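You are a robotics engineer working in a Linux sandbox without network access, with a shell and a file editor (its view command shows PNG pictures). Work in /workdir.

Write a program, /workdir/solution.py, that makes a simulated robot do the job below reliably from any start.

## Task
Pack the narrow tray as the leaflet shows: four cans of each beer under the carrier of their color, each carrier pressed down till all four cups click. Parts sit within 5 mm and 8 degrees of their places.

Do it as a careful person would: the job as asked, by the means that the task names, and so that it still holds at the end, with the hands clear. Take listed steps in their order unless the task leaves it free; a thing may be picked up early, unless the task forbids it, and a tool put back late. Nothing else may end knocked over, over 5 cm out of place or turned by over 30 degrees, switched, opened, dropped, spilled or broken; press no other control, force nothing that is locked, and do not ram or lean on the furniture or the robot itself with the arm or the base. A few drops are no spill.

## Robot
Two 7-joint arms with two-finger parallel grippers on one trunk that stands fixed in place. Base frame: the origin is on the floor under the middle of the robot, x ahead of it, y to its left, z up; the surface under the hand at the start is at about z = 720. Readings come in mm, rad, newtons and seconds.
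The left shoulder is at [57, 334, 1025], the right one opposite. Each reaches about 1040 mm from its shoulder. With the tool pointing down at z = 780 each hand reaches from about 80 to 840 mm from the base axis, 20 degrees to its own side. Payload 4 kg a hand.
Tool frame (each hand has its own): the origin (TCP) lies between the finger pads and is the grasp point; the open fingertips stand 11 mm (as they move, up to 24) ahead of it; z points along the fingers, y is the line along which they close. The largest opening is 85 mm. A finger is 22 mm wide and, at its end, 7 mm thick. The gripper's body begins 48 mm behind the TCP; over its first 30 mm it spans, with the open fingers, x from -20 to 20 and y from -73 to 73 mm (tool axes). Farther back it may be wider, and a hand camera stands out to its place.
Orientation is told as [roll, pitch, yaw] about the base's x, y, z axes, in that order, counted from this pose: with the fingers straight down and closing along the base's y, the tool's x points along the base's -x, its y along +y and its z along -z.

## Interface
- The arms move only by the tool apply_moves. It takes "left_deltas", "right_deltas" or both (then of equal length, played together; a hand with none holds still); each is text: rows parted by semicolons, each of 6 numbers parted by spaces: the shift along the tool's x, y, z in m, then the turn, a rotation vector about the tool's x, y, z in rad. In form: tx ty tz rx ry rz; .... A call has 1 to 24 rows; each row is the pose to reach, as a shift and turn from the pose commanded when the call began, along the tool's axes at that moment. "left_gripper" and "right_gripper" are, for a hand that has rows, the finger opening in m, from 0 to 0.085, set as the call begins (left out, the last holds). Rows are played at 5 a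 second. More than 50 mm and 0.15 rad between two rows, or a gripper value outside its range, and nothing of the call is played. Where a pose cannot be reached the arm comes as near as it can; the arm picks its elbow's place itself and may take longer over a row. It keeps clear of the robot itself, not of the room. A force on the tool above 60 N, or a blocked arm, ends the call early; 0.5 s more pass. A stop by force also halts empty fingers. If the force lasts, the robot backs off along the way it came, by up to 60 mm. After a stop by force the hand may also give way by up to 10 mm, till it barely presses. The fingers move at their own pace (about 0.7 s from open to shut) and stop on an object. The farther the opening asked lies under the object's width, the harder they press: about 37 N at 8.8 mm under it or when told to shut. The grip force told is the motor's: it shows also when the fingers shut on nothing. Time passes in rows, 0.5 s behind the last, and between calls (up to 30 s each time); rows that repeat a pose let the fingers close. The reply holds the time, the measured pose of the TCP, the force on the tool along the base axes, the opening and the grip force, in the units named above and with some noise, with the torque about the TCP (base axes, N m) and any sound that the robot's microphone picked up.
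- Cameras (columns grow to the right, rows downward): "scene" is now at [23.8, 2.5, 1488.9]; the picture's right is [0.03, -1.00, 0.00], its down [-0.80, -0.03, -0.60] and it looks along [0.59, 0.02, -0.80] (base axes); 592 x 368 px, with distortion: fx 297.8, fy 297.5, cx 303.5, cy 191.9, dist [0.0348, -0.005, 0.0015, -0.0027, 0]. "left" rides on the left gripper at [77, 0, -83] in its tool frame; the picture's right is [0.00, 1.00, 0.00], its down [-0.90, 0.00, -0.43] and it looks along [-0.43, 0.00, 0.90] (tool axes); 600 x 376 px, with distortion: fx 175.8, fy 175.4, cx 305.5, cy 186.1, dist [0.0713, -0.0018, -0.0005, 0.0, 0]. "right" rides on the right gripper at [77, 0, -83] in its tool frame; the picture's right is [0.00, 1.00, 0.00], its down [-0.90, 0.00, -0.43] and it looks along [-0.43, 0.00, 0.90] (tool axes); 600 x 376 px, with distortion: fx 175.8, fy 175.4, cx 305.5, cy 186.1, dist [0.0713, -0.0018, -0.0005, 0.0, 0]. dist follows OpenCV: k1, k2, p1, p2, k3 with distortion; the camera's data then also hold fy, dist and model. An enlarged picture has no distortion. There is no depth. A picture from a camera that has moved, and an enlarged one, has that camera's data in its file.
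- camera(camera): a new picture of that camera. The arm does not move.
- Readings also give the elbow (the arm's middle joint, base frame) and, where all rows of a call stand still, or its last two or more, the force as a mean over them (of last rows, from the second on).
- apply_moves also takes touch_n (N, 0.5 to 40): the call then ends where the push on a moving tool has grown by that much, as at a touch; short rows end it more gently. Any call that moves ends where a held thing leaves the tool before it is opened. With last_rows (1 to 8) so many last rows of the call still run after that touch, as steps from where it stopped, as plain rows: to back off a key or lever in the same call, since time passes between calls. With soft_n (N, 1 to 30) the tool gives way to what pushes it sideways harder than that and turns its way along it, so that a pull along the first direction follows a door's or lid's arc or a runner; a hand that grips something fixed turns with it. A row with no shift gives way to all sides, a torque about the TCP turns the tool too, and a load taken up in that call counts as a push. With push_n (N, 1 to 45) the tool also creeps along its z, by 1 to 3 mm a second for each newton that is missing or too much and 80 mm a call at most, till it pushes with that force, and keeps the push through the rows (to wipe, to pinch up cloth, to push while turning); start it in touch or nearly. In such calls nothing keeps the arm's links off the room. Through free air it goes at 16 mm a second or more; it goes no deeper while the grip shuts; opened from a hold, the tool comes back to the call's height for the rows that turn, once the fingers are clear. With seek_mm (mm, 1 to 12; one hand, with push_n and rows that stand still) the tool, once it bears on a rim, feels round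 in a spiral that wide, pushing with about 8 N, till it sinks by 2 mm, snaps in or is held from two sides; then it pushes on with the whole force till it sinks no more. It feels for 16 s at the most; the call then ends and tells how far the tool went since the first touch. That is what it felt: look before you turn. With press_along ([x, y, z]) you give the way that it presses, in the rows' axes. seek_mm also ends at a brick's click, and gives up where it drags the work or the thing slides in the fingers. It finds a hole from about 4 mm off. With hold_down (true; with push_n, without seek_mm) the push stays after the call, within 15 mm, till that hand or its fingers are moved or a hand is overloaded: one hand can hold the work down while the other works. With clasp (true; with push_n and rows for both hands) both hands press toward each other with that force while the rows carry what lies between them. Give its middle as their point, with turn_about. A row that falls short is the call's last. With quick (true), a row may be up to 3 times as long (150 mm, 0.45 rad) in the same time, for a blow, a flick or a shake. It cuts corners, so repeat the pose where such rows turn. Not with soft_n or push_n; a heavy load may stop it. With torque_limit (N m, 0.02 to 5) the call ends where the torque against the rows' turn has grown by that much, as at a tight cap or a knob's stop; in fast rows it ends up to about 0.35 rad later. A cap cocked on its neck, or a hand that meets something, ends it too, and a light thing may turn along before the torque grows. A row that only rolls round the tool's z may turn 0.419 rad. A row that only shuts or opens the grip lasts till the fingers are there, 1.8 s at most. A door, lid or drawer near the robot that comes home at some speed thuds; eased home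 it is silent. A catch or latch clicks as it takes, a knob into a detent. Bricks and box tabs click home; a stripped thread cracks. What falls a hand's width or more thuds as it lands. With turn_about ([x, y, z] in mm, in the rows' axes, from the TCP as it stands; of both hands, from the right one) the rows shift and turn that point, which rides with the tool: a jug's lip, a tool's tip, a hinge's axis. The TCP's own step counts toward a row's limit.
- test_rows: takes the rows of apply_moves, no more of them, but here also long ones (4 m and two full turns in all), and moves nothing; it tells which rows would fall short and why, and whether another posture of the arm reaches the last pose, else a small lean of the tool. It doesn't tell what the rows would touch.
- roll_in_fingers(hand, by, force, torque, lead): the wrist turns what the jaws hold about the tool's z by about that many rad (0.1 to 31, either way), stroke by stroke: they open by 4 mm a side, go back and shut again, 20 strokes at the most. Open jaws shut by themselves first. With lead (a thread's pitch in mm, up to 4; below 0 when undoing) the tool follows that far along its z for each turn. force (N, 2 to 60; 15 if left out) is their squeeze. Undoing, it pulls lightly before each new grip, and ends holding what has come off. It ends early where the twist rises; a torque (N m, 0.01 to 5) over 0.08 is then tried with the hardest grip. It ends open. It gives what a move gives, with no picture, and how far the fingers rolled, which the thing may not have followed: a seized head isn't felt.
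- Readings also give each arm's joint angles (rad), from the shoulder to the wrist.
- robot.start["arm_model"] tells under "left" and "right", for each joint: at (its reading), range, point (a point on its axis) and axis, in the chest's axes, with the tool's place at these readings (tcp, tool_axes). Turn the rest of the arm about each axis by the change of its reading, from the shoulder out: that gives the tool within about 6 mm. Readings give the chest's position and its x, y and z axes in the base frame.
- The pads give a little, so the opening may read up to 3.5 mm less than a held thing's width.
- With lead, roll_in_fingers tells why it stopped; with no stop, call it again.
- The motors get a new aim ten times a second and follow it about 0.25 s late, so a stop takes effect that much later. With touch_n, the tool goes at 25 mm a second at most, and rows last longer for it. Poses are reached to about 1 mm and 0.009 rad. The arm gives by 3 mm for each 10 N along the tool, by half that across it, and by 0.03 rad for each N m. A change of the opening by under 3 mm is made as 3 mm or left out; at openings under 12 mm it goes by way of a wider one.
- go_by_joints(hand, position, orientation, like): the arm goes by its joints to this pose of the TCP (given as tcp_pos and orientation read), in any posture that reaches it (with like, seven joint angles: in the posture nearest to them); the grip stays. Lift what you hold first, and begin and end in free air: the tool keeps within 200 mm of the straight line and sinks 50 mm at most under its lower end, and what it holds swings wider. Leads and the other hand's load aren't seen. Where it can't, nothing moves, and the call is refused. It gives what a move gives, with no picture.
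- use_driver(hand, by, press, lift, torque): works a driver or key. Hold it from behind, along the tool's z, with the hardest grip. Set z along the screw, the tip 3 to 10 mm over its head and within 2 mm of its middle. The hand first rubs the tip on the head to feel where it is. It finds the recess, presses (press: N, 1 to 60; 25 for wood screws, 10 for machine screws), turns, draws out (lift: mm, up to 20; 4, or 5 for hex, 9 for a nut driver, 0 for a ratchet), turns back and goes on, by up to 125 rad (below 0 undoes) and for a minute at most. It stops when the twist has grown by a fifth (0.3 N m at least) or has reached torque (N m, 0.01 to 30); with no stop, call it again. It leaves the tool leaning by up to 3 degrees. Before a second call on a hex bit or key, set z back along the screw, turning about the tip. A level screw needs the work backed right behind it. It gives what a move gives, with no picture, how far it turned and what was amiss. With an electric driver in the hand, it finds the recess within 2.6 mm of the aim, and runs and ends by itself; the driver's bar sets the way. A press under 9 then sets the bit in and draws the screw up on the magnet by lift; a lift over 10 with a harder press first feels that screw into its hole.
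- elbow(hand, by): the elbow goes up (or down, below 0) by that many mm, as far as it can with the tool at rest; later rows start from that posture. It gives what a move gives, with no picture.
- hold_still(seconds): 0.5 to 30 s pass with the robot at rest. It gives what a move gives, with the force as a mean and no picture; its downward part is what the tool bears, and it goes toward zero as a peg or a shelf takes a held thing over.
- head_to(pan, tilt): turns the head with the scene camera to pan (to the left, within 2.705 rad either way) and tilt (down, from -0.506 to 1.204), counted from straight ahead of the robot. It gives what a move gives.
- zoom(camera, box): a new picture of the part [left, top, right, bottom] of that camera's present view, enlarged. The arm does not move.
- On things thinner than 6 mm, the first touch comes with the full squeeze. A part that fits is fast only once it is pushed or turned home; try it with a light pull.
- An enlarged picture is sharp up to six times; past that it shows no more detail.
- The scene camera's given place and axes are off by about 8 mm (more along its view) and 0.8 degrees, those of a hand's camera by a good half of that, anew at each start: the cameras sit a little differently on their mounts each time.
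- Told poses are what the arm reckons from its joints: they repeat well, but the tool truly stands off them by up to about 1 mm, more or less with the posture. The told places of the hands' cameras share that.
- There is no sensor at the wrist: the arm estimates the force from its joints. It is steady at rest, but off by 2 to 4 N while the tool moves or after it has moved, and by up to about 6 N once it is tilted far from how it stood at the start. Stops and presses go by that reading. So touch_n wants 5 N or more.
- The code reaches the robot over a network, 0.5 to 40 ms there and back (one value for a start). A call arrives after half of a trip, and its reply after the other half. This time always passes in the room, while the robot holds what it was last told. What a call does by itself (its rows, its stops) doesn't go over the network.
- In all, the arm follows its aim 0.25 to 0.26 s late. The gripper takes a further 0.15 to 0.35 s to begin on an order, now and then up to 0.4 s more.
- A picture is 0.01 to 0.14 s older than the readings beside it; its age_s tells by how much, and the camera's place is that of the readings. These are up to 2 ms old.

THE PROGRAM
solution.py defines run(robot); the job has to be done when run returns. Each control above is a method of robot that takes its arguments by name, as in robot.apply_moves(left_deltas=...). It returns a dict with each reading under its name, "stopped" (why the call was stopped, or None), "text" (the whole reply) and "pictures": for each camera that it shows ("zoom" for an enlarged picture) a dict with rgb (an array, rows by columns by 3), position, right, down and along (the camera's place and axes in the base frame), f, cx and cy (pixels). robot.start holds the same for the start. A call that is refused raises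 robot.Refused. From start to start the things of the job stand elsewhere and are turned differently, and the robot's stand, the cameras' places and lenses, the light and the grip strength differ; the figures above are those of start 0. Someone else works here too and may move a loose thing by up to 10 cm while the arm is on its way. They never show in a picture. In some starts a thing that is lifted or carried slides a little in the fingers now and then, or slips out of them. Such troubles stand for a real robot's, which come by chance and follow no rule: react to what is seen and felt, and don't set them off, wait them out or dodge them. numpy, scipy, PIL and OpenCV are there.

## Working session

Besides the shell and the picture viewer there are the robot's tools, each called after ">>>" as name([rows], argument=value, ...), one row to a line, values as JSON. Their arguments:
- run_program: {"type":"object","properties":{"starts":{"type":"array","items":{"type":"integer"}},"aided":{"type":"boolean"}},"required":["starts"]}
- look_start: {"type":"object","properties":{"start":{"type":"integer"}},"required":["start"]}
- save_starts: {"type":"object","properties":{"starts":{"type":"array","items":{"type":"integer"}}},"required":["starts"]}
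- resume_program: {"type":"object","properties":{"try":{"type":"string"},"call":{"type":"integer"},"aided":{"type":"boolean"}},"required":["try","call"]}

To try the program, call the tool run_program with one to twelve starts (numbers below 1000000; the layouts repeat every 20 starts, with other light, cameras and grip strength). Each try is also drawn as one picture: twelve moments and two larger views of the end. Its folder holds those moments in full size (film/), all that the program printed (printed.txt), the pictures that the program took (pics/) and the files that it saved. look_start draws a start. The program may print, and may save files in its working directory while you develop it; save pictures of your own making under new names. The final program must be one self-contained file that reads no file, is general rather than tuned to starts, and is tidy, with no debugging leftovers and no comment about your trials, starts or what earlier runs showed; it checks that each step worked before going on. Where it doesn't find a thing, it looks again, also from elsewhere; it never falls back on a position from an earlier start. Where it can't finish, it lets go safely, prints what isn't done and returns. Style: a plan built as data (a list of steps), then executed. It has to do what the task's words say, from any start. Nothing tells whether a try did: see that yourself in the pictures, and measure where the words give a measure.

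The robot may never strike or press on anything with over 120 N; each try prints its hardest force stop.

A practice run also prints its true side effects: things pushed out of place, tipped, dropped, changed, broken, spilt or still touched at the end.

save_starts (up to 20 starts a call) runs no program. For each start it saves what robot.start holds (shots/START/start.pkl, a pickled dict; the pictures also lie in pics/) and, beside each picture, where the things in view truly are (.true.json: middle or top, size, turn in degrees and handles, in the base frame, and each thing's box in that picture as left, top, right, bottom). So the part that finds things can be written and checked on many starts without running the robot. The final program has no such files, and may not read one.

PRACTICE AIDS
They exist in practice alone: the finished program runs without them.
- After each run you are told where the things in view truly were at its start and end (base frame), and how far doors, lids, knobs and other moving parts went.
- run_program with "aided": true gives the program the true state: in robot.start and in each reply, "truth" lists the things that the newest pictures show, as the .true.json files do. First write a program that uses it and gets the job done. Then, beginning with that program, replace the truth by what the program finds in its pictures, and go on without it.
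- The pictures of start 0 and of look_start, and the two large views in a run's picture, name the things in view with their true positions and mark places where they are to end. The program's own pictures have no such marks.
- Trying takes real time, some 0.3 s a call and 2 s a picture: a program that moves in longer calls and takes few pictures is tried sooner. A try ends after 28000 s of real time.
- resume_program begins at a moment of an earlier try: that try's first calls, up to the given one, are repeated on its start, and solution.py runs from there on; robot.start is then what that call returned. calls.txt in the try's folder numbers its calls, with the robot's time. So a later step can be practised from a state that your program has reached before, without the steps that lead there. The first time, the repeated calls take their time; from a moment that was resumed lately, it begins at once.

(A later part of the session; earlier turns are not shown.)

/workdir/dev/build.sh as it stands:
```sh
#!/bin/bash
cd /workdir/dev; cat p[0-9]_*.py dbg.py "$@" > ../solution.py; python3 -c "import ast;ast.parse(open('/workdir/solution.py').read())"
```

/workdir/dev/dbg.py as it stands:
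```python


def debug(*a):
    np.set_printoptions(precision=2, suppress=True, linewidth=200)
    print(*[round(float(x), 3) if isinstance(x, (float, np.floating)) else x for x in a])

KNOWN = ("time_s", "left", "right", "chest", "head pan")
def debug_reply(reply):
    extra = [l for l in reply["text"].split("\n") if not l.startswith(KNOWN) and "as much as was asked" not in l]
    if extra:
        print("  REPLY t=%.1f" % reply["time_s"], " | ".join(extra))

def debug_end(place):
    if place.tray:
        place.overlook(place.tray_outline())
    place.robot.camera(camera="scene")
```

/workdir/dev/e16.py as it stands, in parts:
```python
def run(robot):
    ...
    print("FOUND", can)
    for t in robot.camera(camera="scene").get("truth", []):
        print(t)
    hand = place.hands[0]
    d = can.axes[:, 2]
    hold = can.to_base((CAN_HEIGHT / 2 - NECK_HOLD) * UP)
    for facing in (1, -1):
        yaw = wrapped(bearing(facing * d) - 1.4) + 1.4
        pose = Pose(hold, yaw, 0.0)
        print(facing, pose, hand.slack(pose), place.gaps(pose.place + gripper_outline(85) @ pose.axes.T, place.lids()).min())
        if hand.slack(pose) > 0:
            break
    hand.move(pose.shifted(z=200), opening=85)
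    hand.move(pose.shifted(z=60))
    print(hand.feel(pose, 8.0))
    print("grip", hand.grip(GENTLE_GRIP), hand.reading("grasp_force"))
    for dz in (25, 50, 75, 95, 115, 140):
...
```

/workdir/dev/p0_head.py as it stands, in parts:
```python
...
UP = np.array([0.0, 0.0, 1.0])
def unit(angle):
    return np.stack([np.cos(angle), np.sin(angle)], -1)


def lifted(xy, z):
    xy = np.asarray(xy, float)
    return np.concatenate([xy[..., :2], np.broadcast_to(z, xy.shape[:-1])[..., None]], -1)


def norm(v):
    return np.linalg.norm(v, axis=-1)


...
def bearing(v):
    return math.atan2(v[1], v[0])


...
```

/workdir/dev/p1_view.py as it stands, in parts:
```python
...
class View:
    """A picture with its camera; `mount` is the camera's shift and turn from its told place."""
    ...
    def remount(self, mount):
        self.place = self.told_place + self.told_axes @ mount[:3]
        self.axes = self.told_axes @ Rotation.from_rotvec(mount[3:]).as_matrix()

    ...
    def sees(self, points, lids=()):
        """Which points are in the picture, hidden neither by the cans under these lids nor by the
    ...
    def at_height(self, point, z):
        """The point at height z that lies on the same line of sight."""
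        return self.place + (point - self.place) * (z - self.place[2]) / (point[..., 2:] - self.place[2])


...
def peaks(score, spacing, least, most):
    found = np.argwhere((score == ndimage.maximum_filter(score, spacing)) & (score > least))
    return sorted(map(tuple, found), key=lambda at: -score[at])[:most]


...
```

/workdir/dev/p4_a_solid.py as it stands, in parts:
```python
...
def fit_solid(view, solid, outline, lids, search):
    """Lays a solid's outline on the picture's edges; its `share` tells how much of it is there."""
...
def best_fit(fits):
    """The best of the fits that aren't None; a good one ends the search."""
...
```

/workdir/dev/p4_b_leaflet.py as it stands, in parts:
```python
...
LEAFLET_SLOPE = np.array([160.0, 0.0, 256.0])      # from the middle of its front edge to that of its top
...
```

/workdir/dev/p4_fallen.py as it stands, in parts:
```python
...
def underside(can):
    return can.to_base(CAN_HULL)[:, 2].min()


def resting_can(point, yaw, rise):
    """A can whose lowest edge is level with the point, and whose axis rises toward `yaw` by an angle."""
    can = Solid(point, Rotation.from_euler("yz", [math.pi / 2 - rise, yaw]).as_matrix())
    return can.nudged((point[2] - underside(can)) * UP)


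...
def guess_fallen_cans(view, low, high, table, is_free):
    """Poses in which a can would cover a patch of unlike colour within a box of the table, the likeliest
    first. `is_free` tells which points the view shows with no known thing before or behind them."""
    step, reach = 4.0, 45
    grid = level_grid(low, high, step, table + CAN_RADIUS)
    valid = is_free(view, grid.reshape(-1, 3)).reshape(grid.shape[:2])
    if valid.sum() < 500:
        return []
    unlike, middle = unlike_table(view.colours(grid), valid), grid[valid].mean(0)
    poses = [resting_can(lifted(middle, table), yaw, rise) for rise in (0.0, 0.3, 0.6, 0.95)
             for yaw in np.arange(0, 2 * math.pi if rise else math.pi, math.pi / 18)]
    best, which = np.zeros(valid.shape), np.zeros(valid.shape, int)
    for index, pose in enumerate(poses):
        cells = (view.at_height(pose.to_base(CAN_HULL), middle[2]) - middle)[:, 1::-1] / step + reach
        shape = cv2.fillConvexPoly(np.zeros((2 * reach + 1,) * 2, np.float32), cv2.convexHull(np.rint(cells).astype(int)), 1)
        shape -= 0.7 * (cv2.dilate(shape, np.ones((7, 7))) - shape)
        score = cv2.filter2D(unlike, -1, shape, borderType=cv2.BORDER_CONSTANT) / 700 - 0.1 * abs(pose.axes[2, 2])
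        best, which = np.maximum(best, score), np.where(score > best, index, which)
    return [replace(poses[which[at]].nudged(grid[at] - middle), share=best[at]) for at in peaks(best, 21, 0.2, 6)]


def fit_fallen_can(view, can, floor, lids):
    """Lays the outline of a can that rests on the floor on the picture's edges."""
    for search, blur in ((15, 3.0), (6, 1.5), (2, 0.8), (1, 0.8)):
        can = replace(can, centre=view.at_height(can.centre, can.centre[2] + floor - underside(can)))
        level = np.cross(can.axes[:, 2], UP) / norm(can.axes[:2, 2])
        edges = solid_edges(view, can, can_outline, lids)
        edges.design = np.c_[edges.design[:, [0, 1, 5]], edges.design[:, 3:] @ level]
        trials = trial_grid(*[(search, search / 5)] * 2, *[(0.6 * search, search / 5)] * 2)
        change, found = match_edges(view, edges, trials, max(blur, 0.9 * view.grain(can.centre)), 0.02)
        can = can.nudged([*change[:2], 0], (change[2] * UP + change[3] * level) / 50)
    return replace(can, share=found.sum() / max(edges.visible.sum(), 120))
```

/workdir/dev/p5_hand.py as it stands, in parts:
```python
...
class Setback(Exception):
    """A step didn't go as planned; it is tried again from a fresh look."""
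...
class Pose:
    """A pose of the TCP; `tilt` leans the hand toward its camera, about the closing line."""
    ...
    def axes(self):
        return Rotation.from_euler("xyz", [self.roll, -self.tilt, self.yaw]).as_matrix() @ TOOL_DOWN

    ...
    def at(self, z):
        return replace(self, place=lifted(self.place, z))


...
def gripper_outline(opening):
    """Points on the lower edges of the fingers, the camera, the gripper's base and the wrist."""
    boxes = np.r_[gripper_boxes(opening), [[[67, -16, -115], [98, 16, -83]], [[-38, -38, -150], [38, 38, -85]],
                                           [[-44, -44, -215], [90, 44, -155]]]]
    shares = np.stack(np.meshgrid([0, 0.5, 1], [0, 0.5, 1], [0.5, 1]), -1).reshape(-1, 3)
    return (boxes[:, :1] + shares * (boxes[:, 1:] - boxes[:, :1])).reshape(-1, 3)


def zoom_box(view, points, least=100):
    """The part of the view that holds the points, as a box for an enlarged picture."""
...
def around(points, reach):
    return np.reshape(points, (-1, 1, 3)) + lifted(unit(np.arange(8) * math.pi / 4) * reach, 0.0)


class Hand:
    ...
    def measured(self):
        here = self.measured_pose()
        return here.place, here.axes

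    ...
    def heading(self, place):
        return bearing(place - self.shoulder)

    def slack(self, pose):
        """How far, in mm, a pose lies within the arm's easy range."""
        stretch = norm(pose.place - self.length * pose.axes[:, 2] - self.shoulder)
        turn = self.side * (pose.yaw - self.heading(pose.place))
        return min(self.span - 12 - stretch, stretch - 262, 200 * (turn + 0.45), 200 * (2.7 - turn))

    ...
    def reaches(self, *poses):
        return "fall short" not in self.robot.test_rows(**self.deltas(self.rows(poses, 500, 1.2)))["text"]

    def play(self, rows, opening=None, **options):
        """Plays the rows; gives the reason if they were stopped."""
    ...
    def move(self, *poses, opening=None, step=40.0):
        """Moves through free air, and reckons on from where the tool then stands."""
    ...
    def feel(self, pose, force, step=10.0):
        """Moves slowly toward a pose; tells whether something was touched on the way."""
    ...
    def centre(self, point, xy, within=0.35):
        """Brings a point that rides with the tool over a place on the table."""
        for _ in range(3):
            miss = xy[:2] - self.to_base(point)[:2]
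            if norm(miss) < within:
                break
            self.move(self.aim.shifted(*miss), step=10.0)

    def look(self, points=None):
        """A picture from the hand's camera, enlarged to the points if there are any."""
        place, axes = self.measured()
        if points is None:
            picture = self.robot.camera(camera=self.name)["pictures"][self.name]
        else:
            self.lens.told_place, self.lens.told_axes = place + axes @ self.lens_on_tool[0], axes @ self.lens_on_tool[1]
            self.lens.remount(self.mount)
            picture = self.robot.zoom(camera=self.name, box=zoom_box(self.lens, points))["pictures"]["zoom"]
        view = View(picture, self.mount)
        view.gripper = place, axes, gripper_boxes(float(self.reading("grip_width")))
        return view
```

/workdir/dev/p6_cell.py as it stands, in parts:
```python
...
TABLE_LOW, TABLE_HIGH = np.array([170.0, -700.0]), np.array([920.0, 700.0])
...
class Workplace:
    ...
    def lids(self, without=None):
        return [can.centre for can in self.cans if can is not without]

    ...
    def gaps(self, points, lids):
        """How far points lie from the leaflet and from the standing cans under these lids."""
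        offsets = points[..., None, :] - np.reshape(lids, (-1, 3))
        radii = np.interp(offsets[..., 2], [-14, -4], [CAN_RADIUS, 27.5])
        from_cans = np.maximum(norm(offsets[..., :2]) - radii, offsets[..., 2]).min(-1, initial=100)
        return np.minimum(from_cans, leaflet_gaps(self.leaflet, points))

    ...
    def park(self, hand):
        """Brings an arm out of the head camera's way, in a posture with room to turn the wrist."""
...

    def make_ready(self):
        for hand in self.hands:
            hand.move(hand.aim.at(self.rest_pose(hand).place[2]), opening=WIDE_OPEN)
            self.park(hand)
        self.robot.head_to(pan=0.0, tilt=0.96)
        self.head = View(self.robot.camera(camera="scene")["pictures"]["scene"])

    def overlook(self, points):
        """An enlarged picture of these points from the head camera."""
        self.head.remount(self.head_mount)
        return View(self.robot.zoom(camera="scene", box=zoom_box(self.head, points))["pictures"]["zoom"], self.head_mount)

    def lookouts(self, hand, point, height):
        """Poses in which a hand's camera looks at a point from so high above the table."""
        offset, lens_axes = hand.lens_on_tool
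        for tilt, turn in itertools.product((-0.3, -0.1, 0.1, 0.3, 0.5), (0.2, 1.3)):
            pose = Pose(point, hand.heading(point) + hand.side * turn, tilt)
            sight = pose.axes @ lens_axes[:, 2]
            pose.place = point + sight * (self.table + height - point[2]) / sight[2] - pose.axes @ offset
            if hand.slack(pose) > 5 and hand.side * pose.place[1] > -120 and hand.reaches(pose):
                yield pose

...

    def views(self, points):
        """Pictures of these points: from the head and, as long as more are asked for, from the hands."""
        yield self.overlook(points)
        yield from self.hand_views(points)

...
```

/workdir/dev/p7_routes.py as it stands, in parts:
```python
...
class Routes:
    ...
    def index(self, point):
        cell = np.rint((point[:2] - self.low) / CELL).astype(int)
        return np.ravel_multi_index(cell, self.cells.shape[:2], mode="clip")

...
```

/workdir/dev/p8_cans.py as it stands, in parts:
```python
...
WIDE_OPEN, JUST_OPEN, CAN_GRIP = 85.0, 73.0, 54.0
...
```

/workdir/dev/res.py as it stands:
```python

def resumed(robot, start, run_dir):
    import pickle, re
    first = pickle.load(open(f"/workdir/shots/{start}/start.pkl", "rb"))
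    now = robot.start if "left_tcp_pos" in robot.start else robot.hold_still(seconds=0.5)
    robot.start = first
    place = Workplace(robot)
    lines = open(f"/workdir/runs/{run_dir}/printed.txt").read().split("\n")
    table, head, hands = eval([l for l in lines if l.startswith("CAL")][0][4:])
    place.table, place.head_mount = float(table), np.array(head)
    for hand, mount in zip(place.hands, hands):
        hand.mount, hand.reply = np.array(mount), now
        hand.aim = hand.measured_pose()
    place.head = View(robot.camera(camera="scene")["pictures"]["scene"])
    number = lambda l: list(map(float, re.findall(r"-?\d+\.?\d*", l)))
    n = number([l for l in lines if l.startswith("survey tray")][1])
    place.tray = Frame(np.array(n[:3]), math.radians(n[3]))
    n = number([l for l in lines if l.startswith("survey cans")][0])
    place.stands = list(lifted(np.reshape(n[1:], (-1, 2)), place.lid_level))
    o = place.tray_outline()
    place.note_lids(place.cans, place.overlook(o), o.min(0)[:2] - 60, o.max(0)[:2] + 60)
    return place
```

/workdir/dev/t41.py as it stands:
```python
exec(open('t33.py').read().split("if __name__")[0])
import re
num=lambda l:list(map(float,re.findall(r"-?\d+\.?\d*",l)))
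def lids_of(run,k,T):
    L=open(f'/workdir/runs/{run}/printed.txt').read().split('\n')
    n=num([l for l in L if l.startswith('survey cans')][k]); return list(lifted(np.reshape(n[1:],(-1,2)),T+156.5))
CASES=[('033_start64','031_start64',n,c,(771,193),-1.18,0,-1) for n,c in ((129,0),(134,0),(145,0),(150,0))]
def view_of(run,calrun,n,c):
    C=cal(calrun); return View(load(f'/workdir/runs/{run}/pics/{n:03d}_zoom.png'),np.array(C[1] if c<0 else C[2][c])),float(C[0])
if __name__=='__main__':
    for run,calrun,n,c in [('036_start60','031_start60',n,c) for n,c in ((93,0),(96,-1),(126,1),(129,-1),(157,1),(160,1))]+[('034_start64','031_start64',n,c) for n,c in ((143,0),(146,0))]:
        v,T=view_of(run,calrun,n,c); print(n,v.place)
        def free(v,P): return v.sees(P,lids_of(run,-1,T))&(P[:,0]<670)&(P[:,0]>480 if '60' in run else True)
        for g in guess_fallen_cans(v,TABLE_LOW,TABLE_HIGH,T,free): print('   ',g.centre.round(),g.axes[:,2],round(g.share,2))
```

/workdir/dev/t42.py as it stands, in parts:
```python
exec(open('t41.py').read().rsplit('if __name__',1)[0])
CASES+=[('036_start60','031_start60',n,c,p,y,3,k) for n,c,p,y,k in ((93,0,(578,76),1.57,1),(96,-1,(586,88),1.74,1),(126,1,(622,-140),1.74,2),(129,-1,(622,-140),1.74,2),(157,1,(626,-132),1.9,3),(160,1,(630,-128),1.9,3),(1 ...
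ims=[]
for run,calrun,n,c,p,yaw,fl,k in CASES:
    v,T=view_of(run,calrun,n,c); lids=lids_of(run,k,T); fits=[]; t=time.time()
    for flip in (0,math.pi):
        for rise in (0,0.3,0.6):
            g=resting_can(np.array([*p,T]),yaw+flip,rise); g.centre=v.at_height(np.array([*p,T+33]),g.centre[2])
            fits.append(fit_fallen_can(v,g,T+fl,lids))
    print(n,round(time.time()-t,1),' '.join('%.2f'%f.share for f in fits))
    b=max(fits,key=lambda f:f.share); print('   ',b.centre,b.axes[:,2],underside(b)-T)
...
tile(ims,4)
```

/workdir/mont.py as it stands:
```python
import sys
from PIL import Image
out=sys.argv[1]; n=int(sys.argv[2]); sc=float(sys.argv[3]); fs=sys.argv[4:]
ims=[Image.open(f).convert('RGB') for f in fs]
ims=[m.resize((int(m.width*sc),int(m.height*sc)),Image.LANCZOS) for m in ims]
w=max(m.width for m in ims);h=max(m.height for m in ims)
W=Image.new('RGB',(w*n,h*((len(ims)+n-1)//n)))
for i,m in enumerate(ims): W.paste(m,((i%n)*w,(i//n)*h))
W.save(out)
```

View /tmp/m.png

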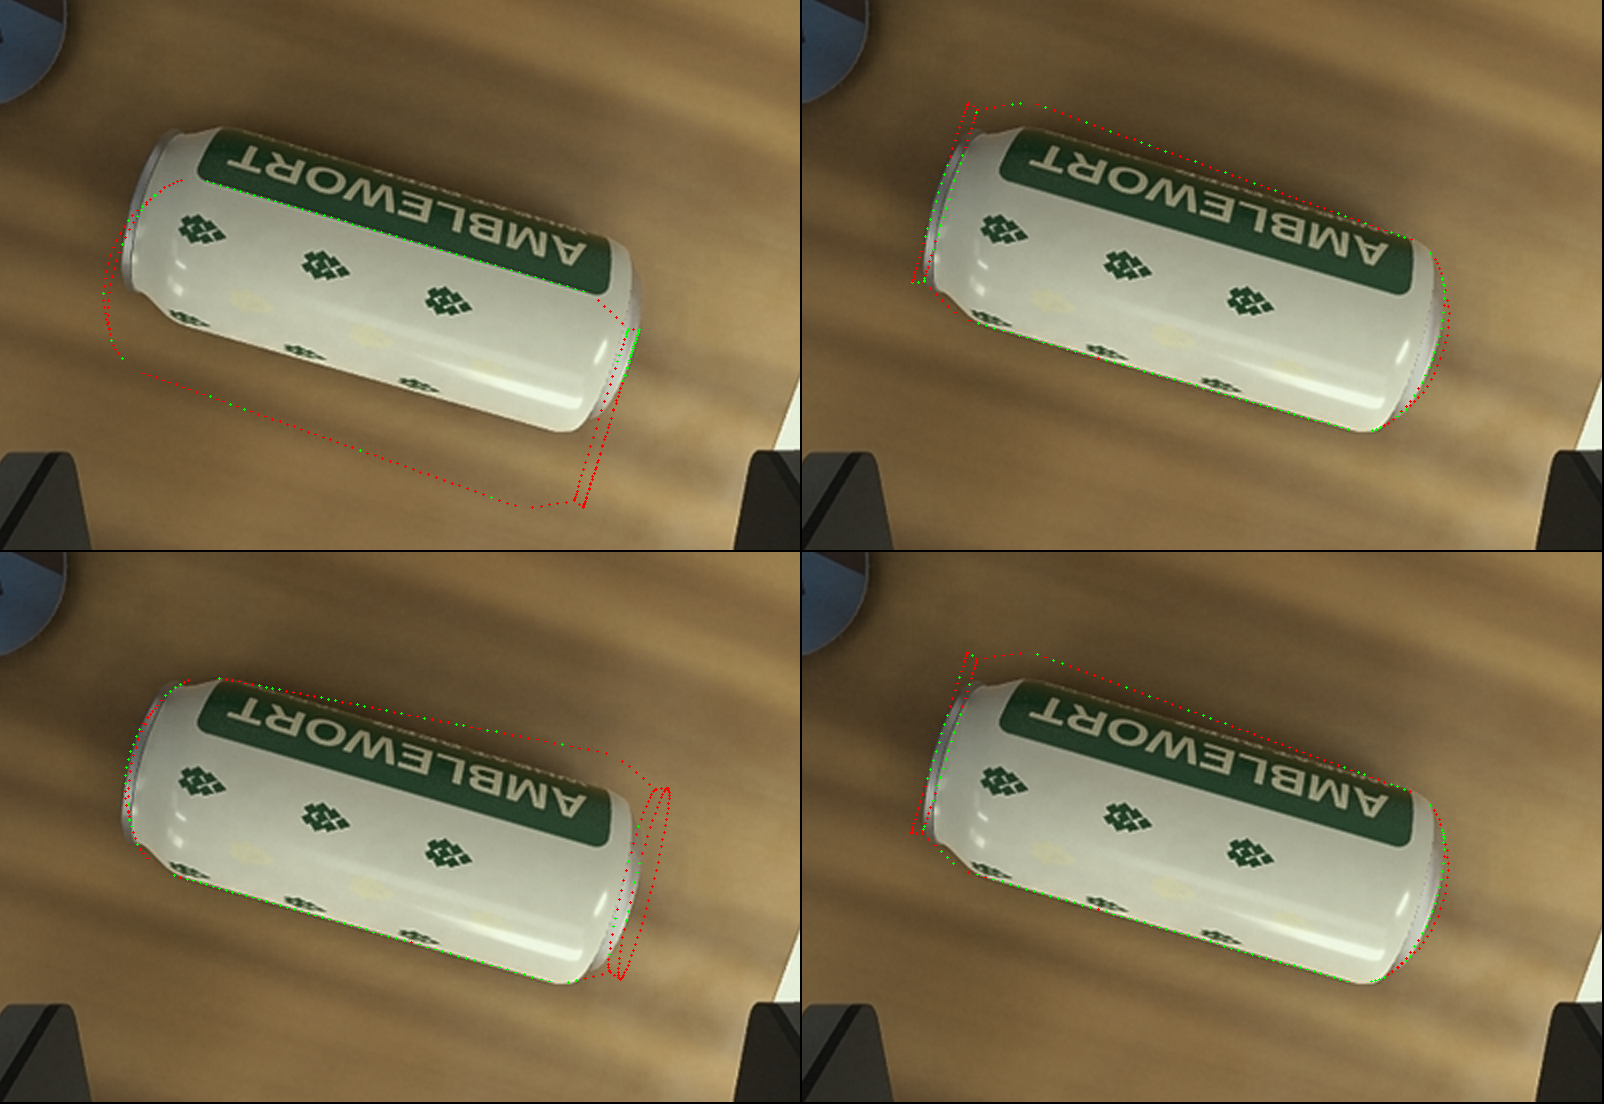

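```bash
cd /workdir/dev; cat > t45.py <<'EOF'
exec(open('t42.py').read().split('ims=[]')[0])
CASES=CASES[:-1]+[('037_start64','031_start64',179,0,(450,372),1.4,0,0),('037_start64','031_start64',191,0,(782,192),0.87,0,0),('037_start64','031_start64',207,0,(442,368),1.57,0,0)]
def fit_any(v,guess,T,lids):
    fits=[]; across=np.cross(guess.axes[:,2],UP); across/=norm(across)
    for (height,rise),flip,aside in itertools.product([(1.5,0),(1.5,0.3),(1.5,-0.3),(1.5,0.6),(1.5,0.95),(45,0)],(0,math.pi),(0,-11,11)):
        can=resting_can(lifted(guess.centre,T+height),bearing(guess.axes[:,2])+flip,rise)
        can.centre=v.at_height(guess.centre+aside*across,can.centre[2])
        fits.append(fit_solid(v,can,can_outline,lids,10.0))
    return [f for f in fits if underside(f)>T-6]
rng=np.random.default_rng(0)
for run,calrun,n,c,p,yaw,fl,k in CASES:
    v,T=view_of(run,calrun,n,c); lids=lids_of(run,k,T); t=time.time()
    for rep in range(2):
        g=resting_can(np.array([*(p+rng.normal(size=2)*5*rep),T]),yaw+rng.normal()*0.1*rep,0)
        fits=fit_any(v,g,T,lids); b=max(fits,key=lambda f:f.share); other=max([f.share for f in fits if f.axes[:,2]@b.axes[:,2]<0],default=0)
        print(n,round(time.time()-t,1),b.centre,b.axes[:,2],round(underside(b)-T,1),'share %.2f flipped %.2f'%(b.share,other),sum(f.share>b.share-0.05 for f in fits))
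EOF
python3 t45.py
```

```text
129 2.1 [770.46 193.47 754.82] [ 0.4  -0.92 -0.01] 0.8 share 0.87 flipped 0.64 2
129 4.6 [770.46 193.47 754.83] [ 0.4  -0.92 -0.01] 0.8 share 0.87 flipped 0.66 2
134 2.6 [770.93 193.57 754.53] [ 0.39 -0.92  0.  ] 0.9 share 0.86 flipped 0.60 2
134 5.2 [770.93 193.57 754.53] [ 0.39 -0.92  0.  ] 0.9 share 0.86 flipped 0.60 1
145 2.0 [770.01 193.46 754.83] [ 0.39 -0.92  0.  ] 1.1 share 0.84 flipped 0.53 3
145 3.8 [773.52 194.44 748.42] [ 0.39 -0.92  0.01] -5.9 share 0.74 flipped 0.59 1
150 2.1 [770.47 193.66 754.83] [ 0.39 -0.92  0.  ] 0.9 share 0.87 flipped 0.59 3
150 3.9 [770.46 193.66 754.84] [ 0.39 -0.92  0.  ] 0.9 share 0.86 flipped 0.56 3
93 2.1 [575.1   85.81 758.45] [ 0.05 -1.    0.  ] 5.2 share 0.90 flipped 0.71 2
93 3.9 [575.03  85.7  758.72] [ 0.05 -1.    0.01] 5.2 share 0.91 flipped 0.67 4
96 2.4 [575.96  86.41 757.43] [ 0.05 -1.   -0.  ] 4.4 share 0.91 flipped 0.68 3
96 4.7 [575.97  86.42 757.42] [ 0.05 -1.   -0.  ] 4.4 share 0.91 flipped 0.69 2
126 2.1 [ 615.54 -130.72  757.47] [ 0.23 -0.97  0.  ] 4.1 share 0.88 flipped 0.53 1
126 4.3 [ 610.15 -129.25  771.86] [ 0.23 -0.97  0.02] 17.5 share 0.57 flipped 0.53 3
129 2.5 [ 616.01 -131.64  757.26] [ 0.23 -0.97  0.01] 3.8 share 0.91 flipped 0.66 4
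129 5.3 [ 615.99 -131.64  757.27] [ 0.23 -0.97  0.01] 3.8 share 0.92 flipped 0.67 5
157 2.3 [ 617.36 -132.62  762.98] [ 0.24 -0.97  0.01] 9.1 share 0.77 flipped 0.69 2
157 4.7 [ 617.34 -132.61  763.01] [ 0.24 -0.97  0.01] 9.1 share 0.76 flipped 0.61 2
160 2.6 [ 616.11 -131.72  762.87] [ 0.23 -0.97  0.03] 7.9 share 0.85 flipped 0.64 2
160 5.1 [ 616.11 -131.72  762.88] [ 0.23 -0.97  0.03] 7.9 share 0.85 flipped 0.63 3
179 2.6 [444.92 361.58 754.08] [ 0.01 -1.    0.01] -0.1 share 0.77 flipped 0.46 3
179 5.1 [444.91 361.58 754.1 ] [ 0.01 -1.    0.01] 0.1 share 0.78 flipped 0.48 1
191 1.0 [739.66 189.62 804.74] [-0.35 -0.44  0.83] 5.8 share 0.52 flipped 0.23 1
191 2.0 [740.58 195.77 799.28] [-0.33 -0.47  0.82] 0.6 share 0.57 flipped 0.23 1
207 2.6 [444.84 361.79 754.24] [ 0.01 -1.    0.01] -0.0 share 0.81 flipped 0.59 2
207 4.9 [444.84 361.79 754.24] [ 0.01 -1.    0.01] -0.0 share 0.81 flipped 0.52 1
```

```bash
cd /workdir/dev; python3 - <<'EOF'
def sub(f,a,b,n=1):
    s=open(f).read(); assert s.count(a)>=1,(f,a); assert n==0 or s.count(a)==n,(f,a,s.count(a)); open(f,'w').write(s.replace(a,b))
s=open('p4_fallen.py').read()
s=s[:s.index('def fit_fallen_can')]+'''def fit_fallen_can(view, guess, table, lids):
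    """The can that lies or leans about as guessed, whichever end its lid is at; None if there is none."""
    def best(starts):
        fits = (fit_solid(view, start, can_outline, lids, 10.0) for start in starts)
        return max((fit for fit in fits if underside(fit) > table - 5), key=lambda fit: fit.share, default=None)

    yaw, starts = bearing(guess.axes[:, 2]), []
    rests = (0, 0.0), (0, 0.3), (0, -0.3), (0, 0.6), (0, 0.95), (45, 0.0)
    for (height, rise), flip, aside in itertools.product(rests, (0, math.pi), (0, -11, 11)):
        start = resting_can(lifted(guess.centre, table + height), yaw + flip, rise)
        shifted = guess.centre + lifted(aside * unit(yaw + math.pi / 2), 0.0)
        starts.append(replace(start, centre=view.at_height(shifted, start.centre[2])))
    can = best(starts)
    can = can and best([can, replace(can, axes=can.axes * [1, -1, -1])])
    debug("  fallen fit", can and (can.centre, can.axes[:, 2], can.share))
    return can if can and can.share > 0.7 else None
'''
s=s.replace('''        shape -= 0.7 * (cv2.dilate(shape, np.ones((7, 7))) - shape)
        score = cv2.filter2D(unlike, -1, shape, borderType=cv2.BORDER_CONSTANT) / 700 - 0.1 * abs(pose.axes[2, 2])
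''','''        inside = cv2.filter2D(unlike, -1, shape, borderType=cv2.BORDER_CONSTANT)
        beside = cv2.filter2D(unlike.clip(0), -1, cv2.dilate(shape, np.ones((7, 7))) - shape, borderType=cv2.BORDER_CONSTANT)
        score = (inside - beside) / 700 - 0.1 * abs(pose.axes[2, 2])
''').replace("peaks(best, 21, 0.2, 6)]","peaks(best, 21, 0.1, 3)]")
open('p4_fallen.py','w').write(s)
sub('p5_hand.py','''    def look(self, points=None):
        """A picture from the hand's camera, enlarged to the points if there are any."""
        place, axes = self.measured()
        if points is None:
            picture = self.robot.camera(camera=self.name)["pictures"][self.name]
        else:
            self.lens.told_place, self.lens.told_axes = place + axes @ self.lens_on_tool[0], axes @ self.lens_on_tool[1]
            self.lens.remount(self.mount)
            picture = self.robot.zoom(camera=self.name, box=zoom_box(self.lens, points))["pictures"]["zoom"]
        view = View(picture, self.mount)
''','''    def lens_at(self, place, axes):
        """The hand's camera as it stands when the tool has this place and these axes."""
        self.lens.told_place, self.lens.told_axes = place + axes @ self.lens_on_tool[0], axes @ self.lens_on_tool[1]
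        self.lens.remount(self.mount)
        return self.lens

    def look(self, points):
        """A picture from the hand's camera, enlarged to the points."""
        place, axes = self.measured()
        box = zoom_box(self.lens_at(place, axes), points)
        view = View(self.robot.zoom(camera=self.name, box=box)["pictures"]["zoom"], self.mount)
''')
s=open('p6_cell.py').read()
a=s.index('    def lookouts'); b=s.index('    def views(')
s=s[:a]+'''    def lookout(self, hand, middle, height):
        """The pose in which a hand's camera, so high above the table, has the freest view of a place."""
        (offset, lens_axes), nearby, options = hand.lens_on_tool, around(middle, 50)[0], []
        for tilt, turn in itertools.product((-0.45, -0.2, 0.0, 0.25, 0.5), (0.2, 1.3, 2.3)):
            pose = Pose(middle, hand.heading(middle) + hand.side * turn, tilt)
            sight = pose.axes @ lens_axes[:, 2]
            pose.place = middle + sight * (self.table + height - middle[2]) / sight[2] - pose.axes @ offset
            free = hand.lens_at(pose.place, pose.axes).sees(nearby, self.lids()).mean()
            roomy = self.gaps(pose.place + gripper_outline(WIDE_OPEN) @ pose.axes.T, self.lids()).min() > 25
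            if roomy and hand.slack(pose) > 5 and hand.side * pose.place[1] > -120:
                options.append((0.3 * tilt + 0.03 * turn - free, pose))
        return next((pose for _, pose in sorted(options, key=lambda option: option[0]) if hand.reaches(pose)), None)

    def hand_views(self, points, height=430.0):
        """Pictures of these points from each hand that gets to look at them, the nearer hand first."""
        middle = np.reshape(points, (-1, 3)).mean(0)
        for hand in sorted(self.hands, key=lambda hand: -hand.side * middle[1]):
            pose = self.lookout(hand, middle, height)
            if pose:
                self.travel(hand, pose)
                view = hand.look(points)
                self.park(hand)
                yield view

'''+s[b:]
s=s.replace('''    def make_ready(self):''','''    def travel(self, hand, pose, opening=None):
        """Brings a hand to a pose, from above all that is on the table."""
        hand.move(pose.at(max(pose.place[2], self.table + LEAFLET_SLOPE[2] + 45)), pose, opening=opening, step=48.0)

    def make_ready(self):''')
open('p6_cell.py','w').write(s)
EOF
cat > p8_lying.py <<'EOF'


# ---------------------------------------------------------------- standing a fallen can up

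GENTLE_GRIP, NECK_HOLD = 64.5, 24.0


def sight_fallen_can(place, view, near):
    guesses = guess_fallen_cans(view, near[:2] - 150, near[:2] + 150, place.table, place.shows_bare)
    return best_fit(fit_fallen_can(view, guess, place.table, place.lids()) for guess in guesses)


def find_fallen_can(place):
    """Looks the table over, from the head and then from the hands, for a can that doesn't stand."""
    for side in (0, 1, -1):
        middle = place.tray.centre + (0, 330 * side, 0)
        for overview in place.hand_views(around(middle, 500)) if side else [place.overlook(around(middle, 600))]:
            for guess in guess_fallen_cans(overview, TABLE_LOW, TABLE_HIGH, place.table, place.shows_bare):
                debug(" fallen guess", side, guess.centre, guess.axes[:, 2], guess.share)
                for view in place.hand_views(around(guess.centre, 160), 350.0):
                    can = sight_fallen_can(place, view, guess.centre)
                    if can:
                        return can
    raise Setback("a can is missing")


def stand_can_up(place):
    raise Setback("a can isn't seen standing")
EOF
./build.sh res.py e16.py
```

```text
(no output)
```

>>> resume_program(try="034_start64", call=141, aided=true)

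```text
start 64: the program ran to its end; ended at 186 s after 53 calls; force stops 0; side effects: none; picture: runs/038_start64/film.png
truly, at the start (base frame, mm): 
truly, at the end (base frame, mm): 
survey tray [580.75 -90.33 779.83] -0.06 0.966
  packed o[0.1 0.4]
survey cans 10 o[ 426. -383.] o[ 528. -493.] b[ 400. -521.] w[ 541. -372.] b[399. 200.] b[ 648. -367.] w[ 633. -484.] w[678. 183.] b[631. 327.]
survey carriers b[ 404.6 -254.4  753.3] yaw 0.1 lean 0.2 0.87 w[404.2  74.5 754.3] yaw -0.0 lean 0.1 0.94 o[405.7 -90.1 751.5] yaw 0.1 lean 0.2 0.77
warmths [ 1.03 -0.5   0.16]
LEAFLET [ 748.4  -196.76  723.63] 6.052 0.863 ['orange', 'blue', 'white']
 fallen guess 0 [450.   372.   753.63] [0.17 0.98 0.  ] 0.435
  fallen fit (array([445.06, 361.44, 753.44]), array([ 0.01, -1.  ,  0.01]), np.float64(0.7732793522267206))
FOUND Solid(centre=array([445.06, 361.44, 753.44]), axes=array([[ 0.18,  0.98,  0.01],
       [-0.01,  0.01, -1.  ],
       [-0.98,  0.18,  0.01]]), share=np.float64(0.7732793522267206), colour='')
1 Pose(place=array([445.45, 307.2 , 754.08]), yaw=-1.5636568121217098, tilt=0.0, roll=0.0) -208.22530740415374 35.52519755095299
-1 Pose(place=array([445.45, 307.2 , 754.08]), yaw=1.5779358414680833, tilt=0.0, roll=0.0) 125.01140565203076 -0.8492182456691495
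False
grip 65.1 2.8
25 64.5 0.0 [ 0.8  0.5 -1. ] [-0.1   0.19 -0.14]
50 64.5 0.0 [-1.1  0.7  0.8] [-0.13 -0.14 -0.17]
75 64.5 0.0 [ 1.4 -1.4 -0.6] [ 0.25  0.3  -0.22]
95 64.5 0.1 [ 0.8 -0.2  0.6] [ 0.06  0.13 -0.13]
115 64.5 0.0 [ 1.2 -0.1 -1.1] [ 0.04  0.31 -0.15]
140 64.5 0.2 [ 0.6 -0.5 -0.4] [ 0.14  0.19 -0.13]
False [ 0.  0. 90.]
survey tray [580.76 -90.42 779.83] -0.066 0.972
  packed o[0.1 0.3]
survey cans 10 b[399. 200.] w[678. 183.] b[631. 326.] o[ 426. -383.] b[ 648. -367.] o[ 527. -494.] b[ 399. -521.] w[ 541. -372.] w[ 633. -484.]
```

```bash
cd /workdir/dev; grep -A6 "^depth" ../runs/034_start64/printed.txt | cut -c1-150; sed -i 's/GENTLE_GRIP, NECK_HOLD = 64.5/GENTLE_GRIP, NECK_HOLD = 63.0/' p8_lying.py; sed -i 's/pose = Pose(hold, yaw, 0.0)/pose = Pose(hold, yaw, -0.15)/' e16.py; ./build.sh res.py e16.py
```

```text
depth 18 asked 64.5 width 65.9 force 20.1
 tilt 0 [-1.   1.1 -5.6] [-0.18 -0.25 -0.19] 65.9 19.7
 tilt 0.4 [ 0.7  0.1 -5.4] [ 0.03  0.1  -0.13] 65.9 19.6
 tilt 0.8 [-0.7 -0.2 -6.4] [-0.22  0.04  0.06] 65.5 19.3
 tilt 1.1 [-1.1 -1.  -5.7] [-0.02  0.01  0.21] 65.1 39.4
 tilt 0.0 [ 1.3  1.2 -4.8] [-0.39  0.09 -0.06] 65.1 39.6
  REPLY t=134.5 heard: thud
```

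>>> resume_program(try="034_start64", call=141, aided=true)

```text
start 64: the program crashed; ended at 171 s after 31 calls; force stops 0; side effects: case wheat is still touched; picture: runs/039_start64/film.png
truly, at the start (base frame, mm): 
truly, at the end (base frame, mm): 
survey tray [580.75 -90.33 779.83] -0.06 0.966
  packed o[0.1 0.4]
survey cans 10 o[ 426. -383.] o[ 528. -493.] b[ 400. -521.] w[ 541. -372.] b[399. 200.] b[ 648. -367.] w[ 633. -484.] w[678. 183.] b[631. 327.]
survey carriers b[ 404.6 -254.4  753.3] yaw 0.1 lean 0.2 0.87 w[404.2  74.5 754.3] yaw -0.0 lean 0.1 0.94 o[405.8 -90.2 751.3] yaw 0.1 lean 0.2 0.75
warmths [ 1.03 -0.5   0.16]
LEAFLET [ 748.41 -196.74  723.63] 6.056 0.863 ['orange', 'blue', 'white']
 fallen guess 0 [450.   372.   753.63] [0.17 0.98 0.  ] 0.434
  fallen fit (array([444.99, 361.57, 753.6 ]), array([ 0.01, -1.  ,  0.01]), np.float64(0.7692307692307693))
FOUND Solid(centre=array([444.99, 361.57, 753.6 ]), axes=array([[ 0.18,  0.98,  0.01],
       [-0.01,  0.01, -1.  ],
       [-0.98,  0.18,  0.01]]), share=np.float64(0.7692307692307693), colour='')
1 Pose(place=array([445.4 , 307.32, 754.13]), yaw=-1.5632233498686143, tilt=-0.15, roll=0.0) -208.20344226423933 20.514445511430054
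-1 Pose(place=array([445.4 , 307.32, 754.13]), yaw=1.5783693037211788, tilt=-0.15, roll=0.0) 123.71467597329718 5.2425663630870645
False
grip 65.1 19.7
25 64.9 19.0 [ 0.6  0.4 -4. ] [-0.16  0.11 -0.06]
50 64.9 18.9 [-1.3  1.4 -2.8] [-0.26 -0.11 -0.04]
75 65.1 19.0 [ 0.7 -1.8 -3.7] [ 0.23  0.05 -0.24]
95 65.1 19.8 [-0.5 -0.7 -2.1] [ 0.11  0.03 -0.14]
  REPLY t=170.9 stopped in row 4 (left hand): the held thing left the tool; the commanded pose is now the measured one
Traceback (most recent call last):
  File "solution.py", line 2012, in run
    hand.move(pose.shifted(z=dz), step=8.0)
    ~~~~~~~~~^^^^^^^^^^^^^^^^^^^^^^^^^^^^^^
  File "solution.py", line 834, in move
    self.glide(self.rows(way, step, 0.13) + [poses[-1]], opening)
    ~~~~~~~~~~^^^^^^^^^^^^^^^^^^^^^^^^^^^^^^^^^^^^^^^^^^^^^^^^^^^
  File "solution.py", line 829, in glide
    raise Setback(f"the {self.name} hand was stopped: {stopped}")
<run_path>.Setback: the left hand was stopped: stopped in row 4 (left hand): the held thing left the tool; the commanded pose is now the measured one
```

```bash
cd /workdir; ls runs/039_start64/pics | grep png | tr '\n' ' '; ls runs/039_start64/film | tail -5; python3 mont.py /tmp/m.png 3 0.9 $(ls runs/039_start64/pics/*.png | tail -4) $(ls runs/039_start64/film/*.png | tail -2)
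```

```text
165_zoom.png 166_scene.png 167_zoom.png 168_zoom.png 169_zoom.png 170_zoom.png 171_zoom.png 172_zoom.png 173_zoom.png 174_zoom.png 175_zoom.png 176_zoom.png 177_zoom.png 180_zoom.png 184_scene.png 191_zoom.png 193_zoom.png 195_zoom.png 197_zoom.png 07_154s.png
08_164s.png
09_164s.png
10_171s.png
11_171s.png
```

View /tmp/m.png

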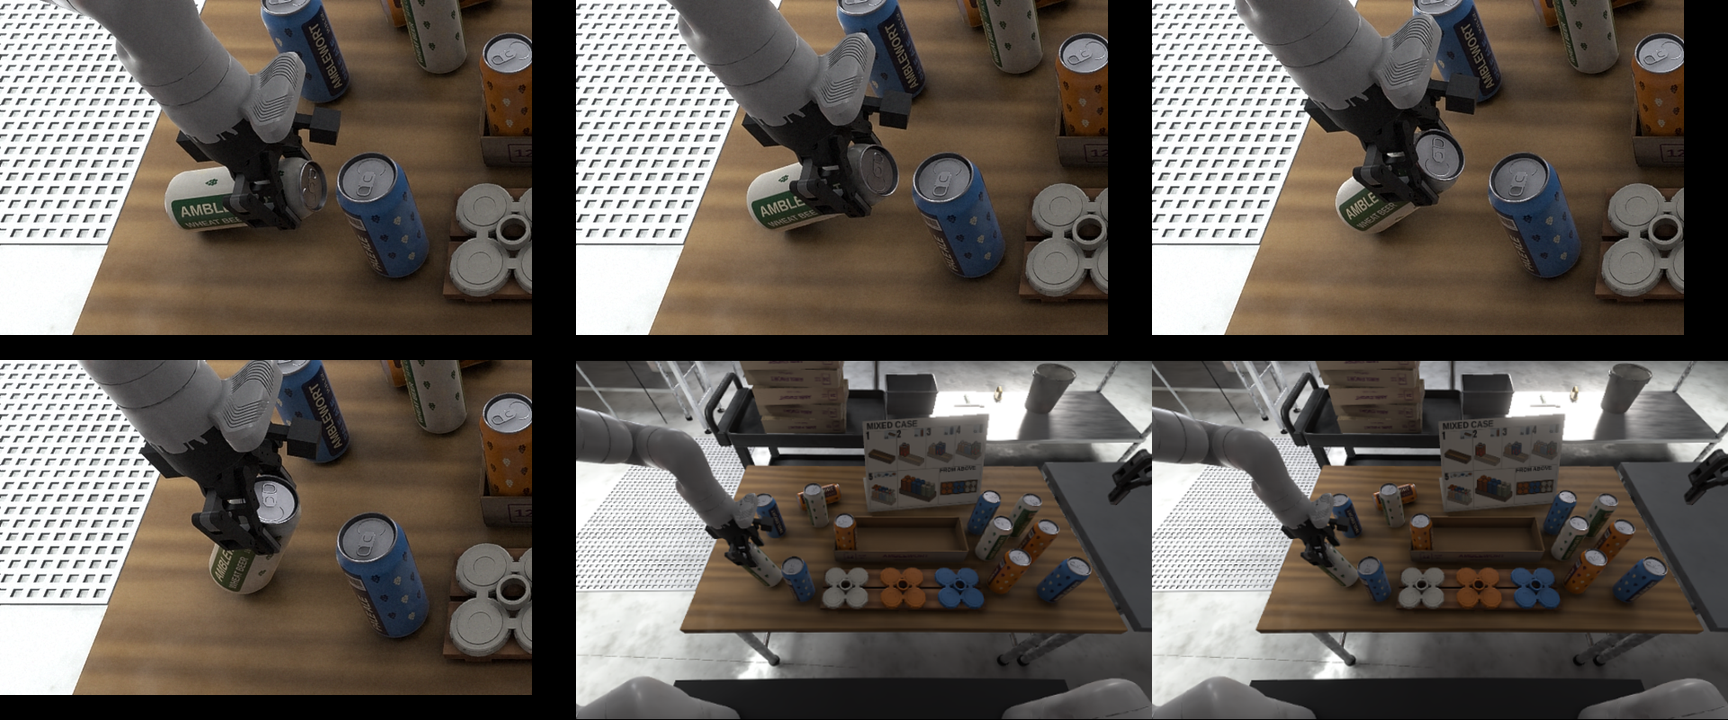

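```bash
cd /workdir/dev; tail -3 ../runs/039_start64/calls.txt; cat > e17.py <<'EOF'

def run(robot):
    place = resumed(robot, 64, "031_start64")
    hand = place.hands[0]
    def state(tag):
        r = robot.hold_still(seconds=0.8); print(tag, r["left_tcp_pos"], r["left_grip_width"], r["left_grasp_force"], r["left_contact_force"], r.get("heard"))
        place.overlook(around([hand.aim.place, hand.aim.place - 120 * UP], 110))
        robot.camera(camera="left")
    state("start")
    for k in range(2):
        print(hand.play([hand.aim.shifted(z=5 * i) for i in range(1, 5)]))
        state("up")
    print(hand.feel(hand.aim.shifted(z=-70), 7.0, 3.0))
    state("down")
EOF
./build.sh res.py e17.py
```

```text
170 169.7 s apply_moves
171 169.7 s zoom
172 170.9 s apply_moves
```

>>> resume_program(try="039_start64", call=172)

```text
start 64: the program ran to its end; ended at 183 s after 17 calls; force stops 0; side effects: case wheat is still touched; picture: runs/040_start64/film.png
truly, at the start (base frame, mm): 
truly, at the end (base frame, mm): 
start [445.8, 307.2, 869.6] 62.8 0.8 [0.1, -0.4, 0.4] None
None
up [445.5, 307.2, 889.4] 62.8 0.1 [0.6, -0.8, 0.4] None
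None
up [446.1, 307.1, 909.2] 62.8 0.1 [0.8, -2.3, -0.5] None
True
down [445.4, 306.9, 876.7] 63.2 1.4 [-1.6, 0.3, 1.6] None
```

```bash
cd /workdir; ls runs/040_start64/pics | grep png | tr '\n' ' '; python3 mont.py /tmp/m.png 3 1.0 $(ls runs/040_start64/pics/*.png | tail -8 | head -6)
```

```text
201_scene.png 202_zoom.png 204_zoom.png 205_left.png 208_zoom.png 209_left.png 212_zoom.png 213_left.png 217_zoom.png 218_left.png 
```

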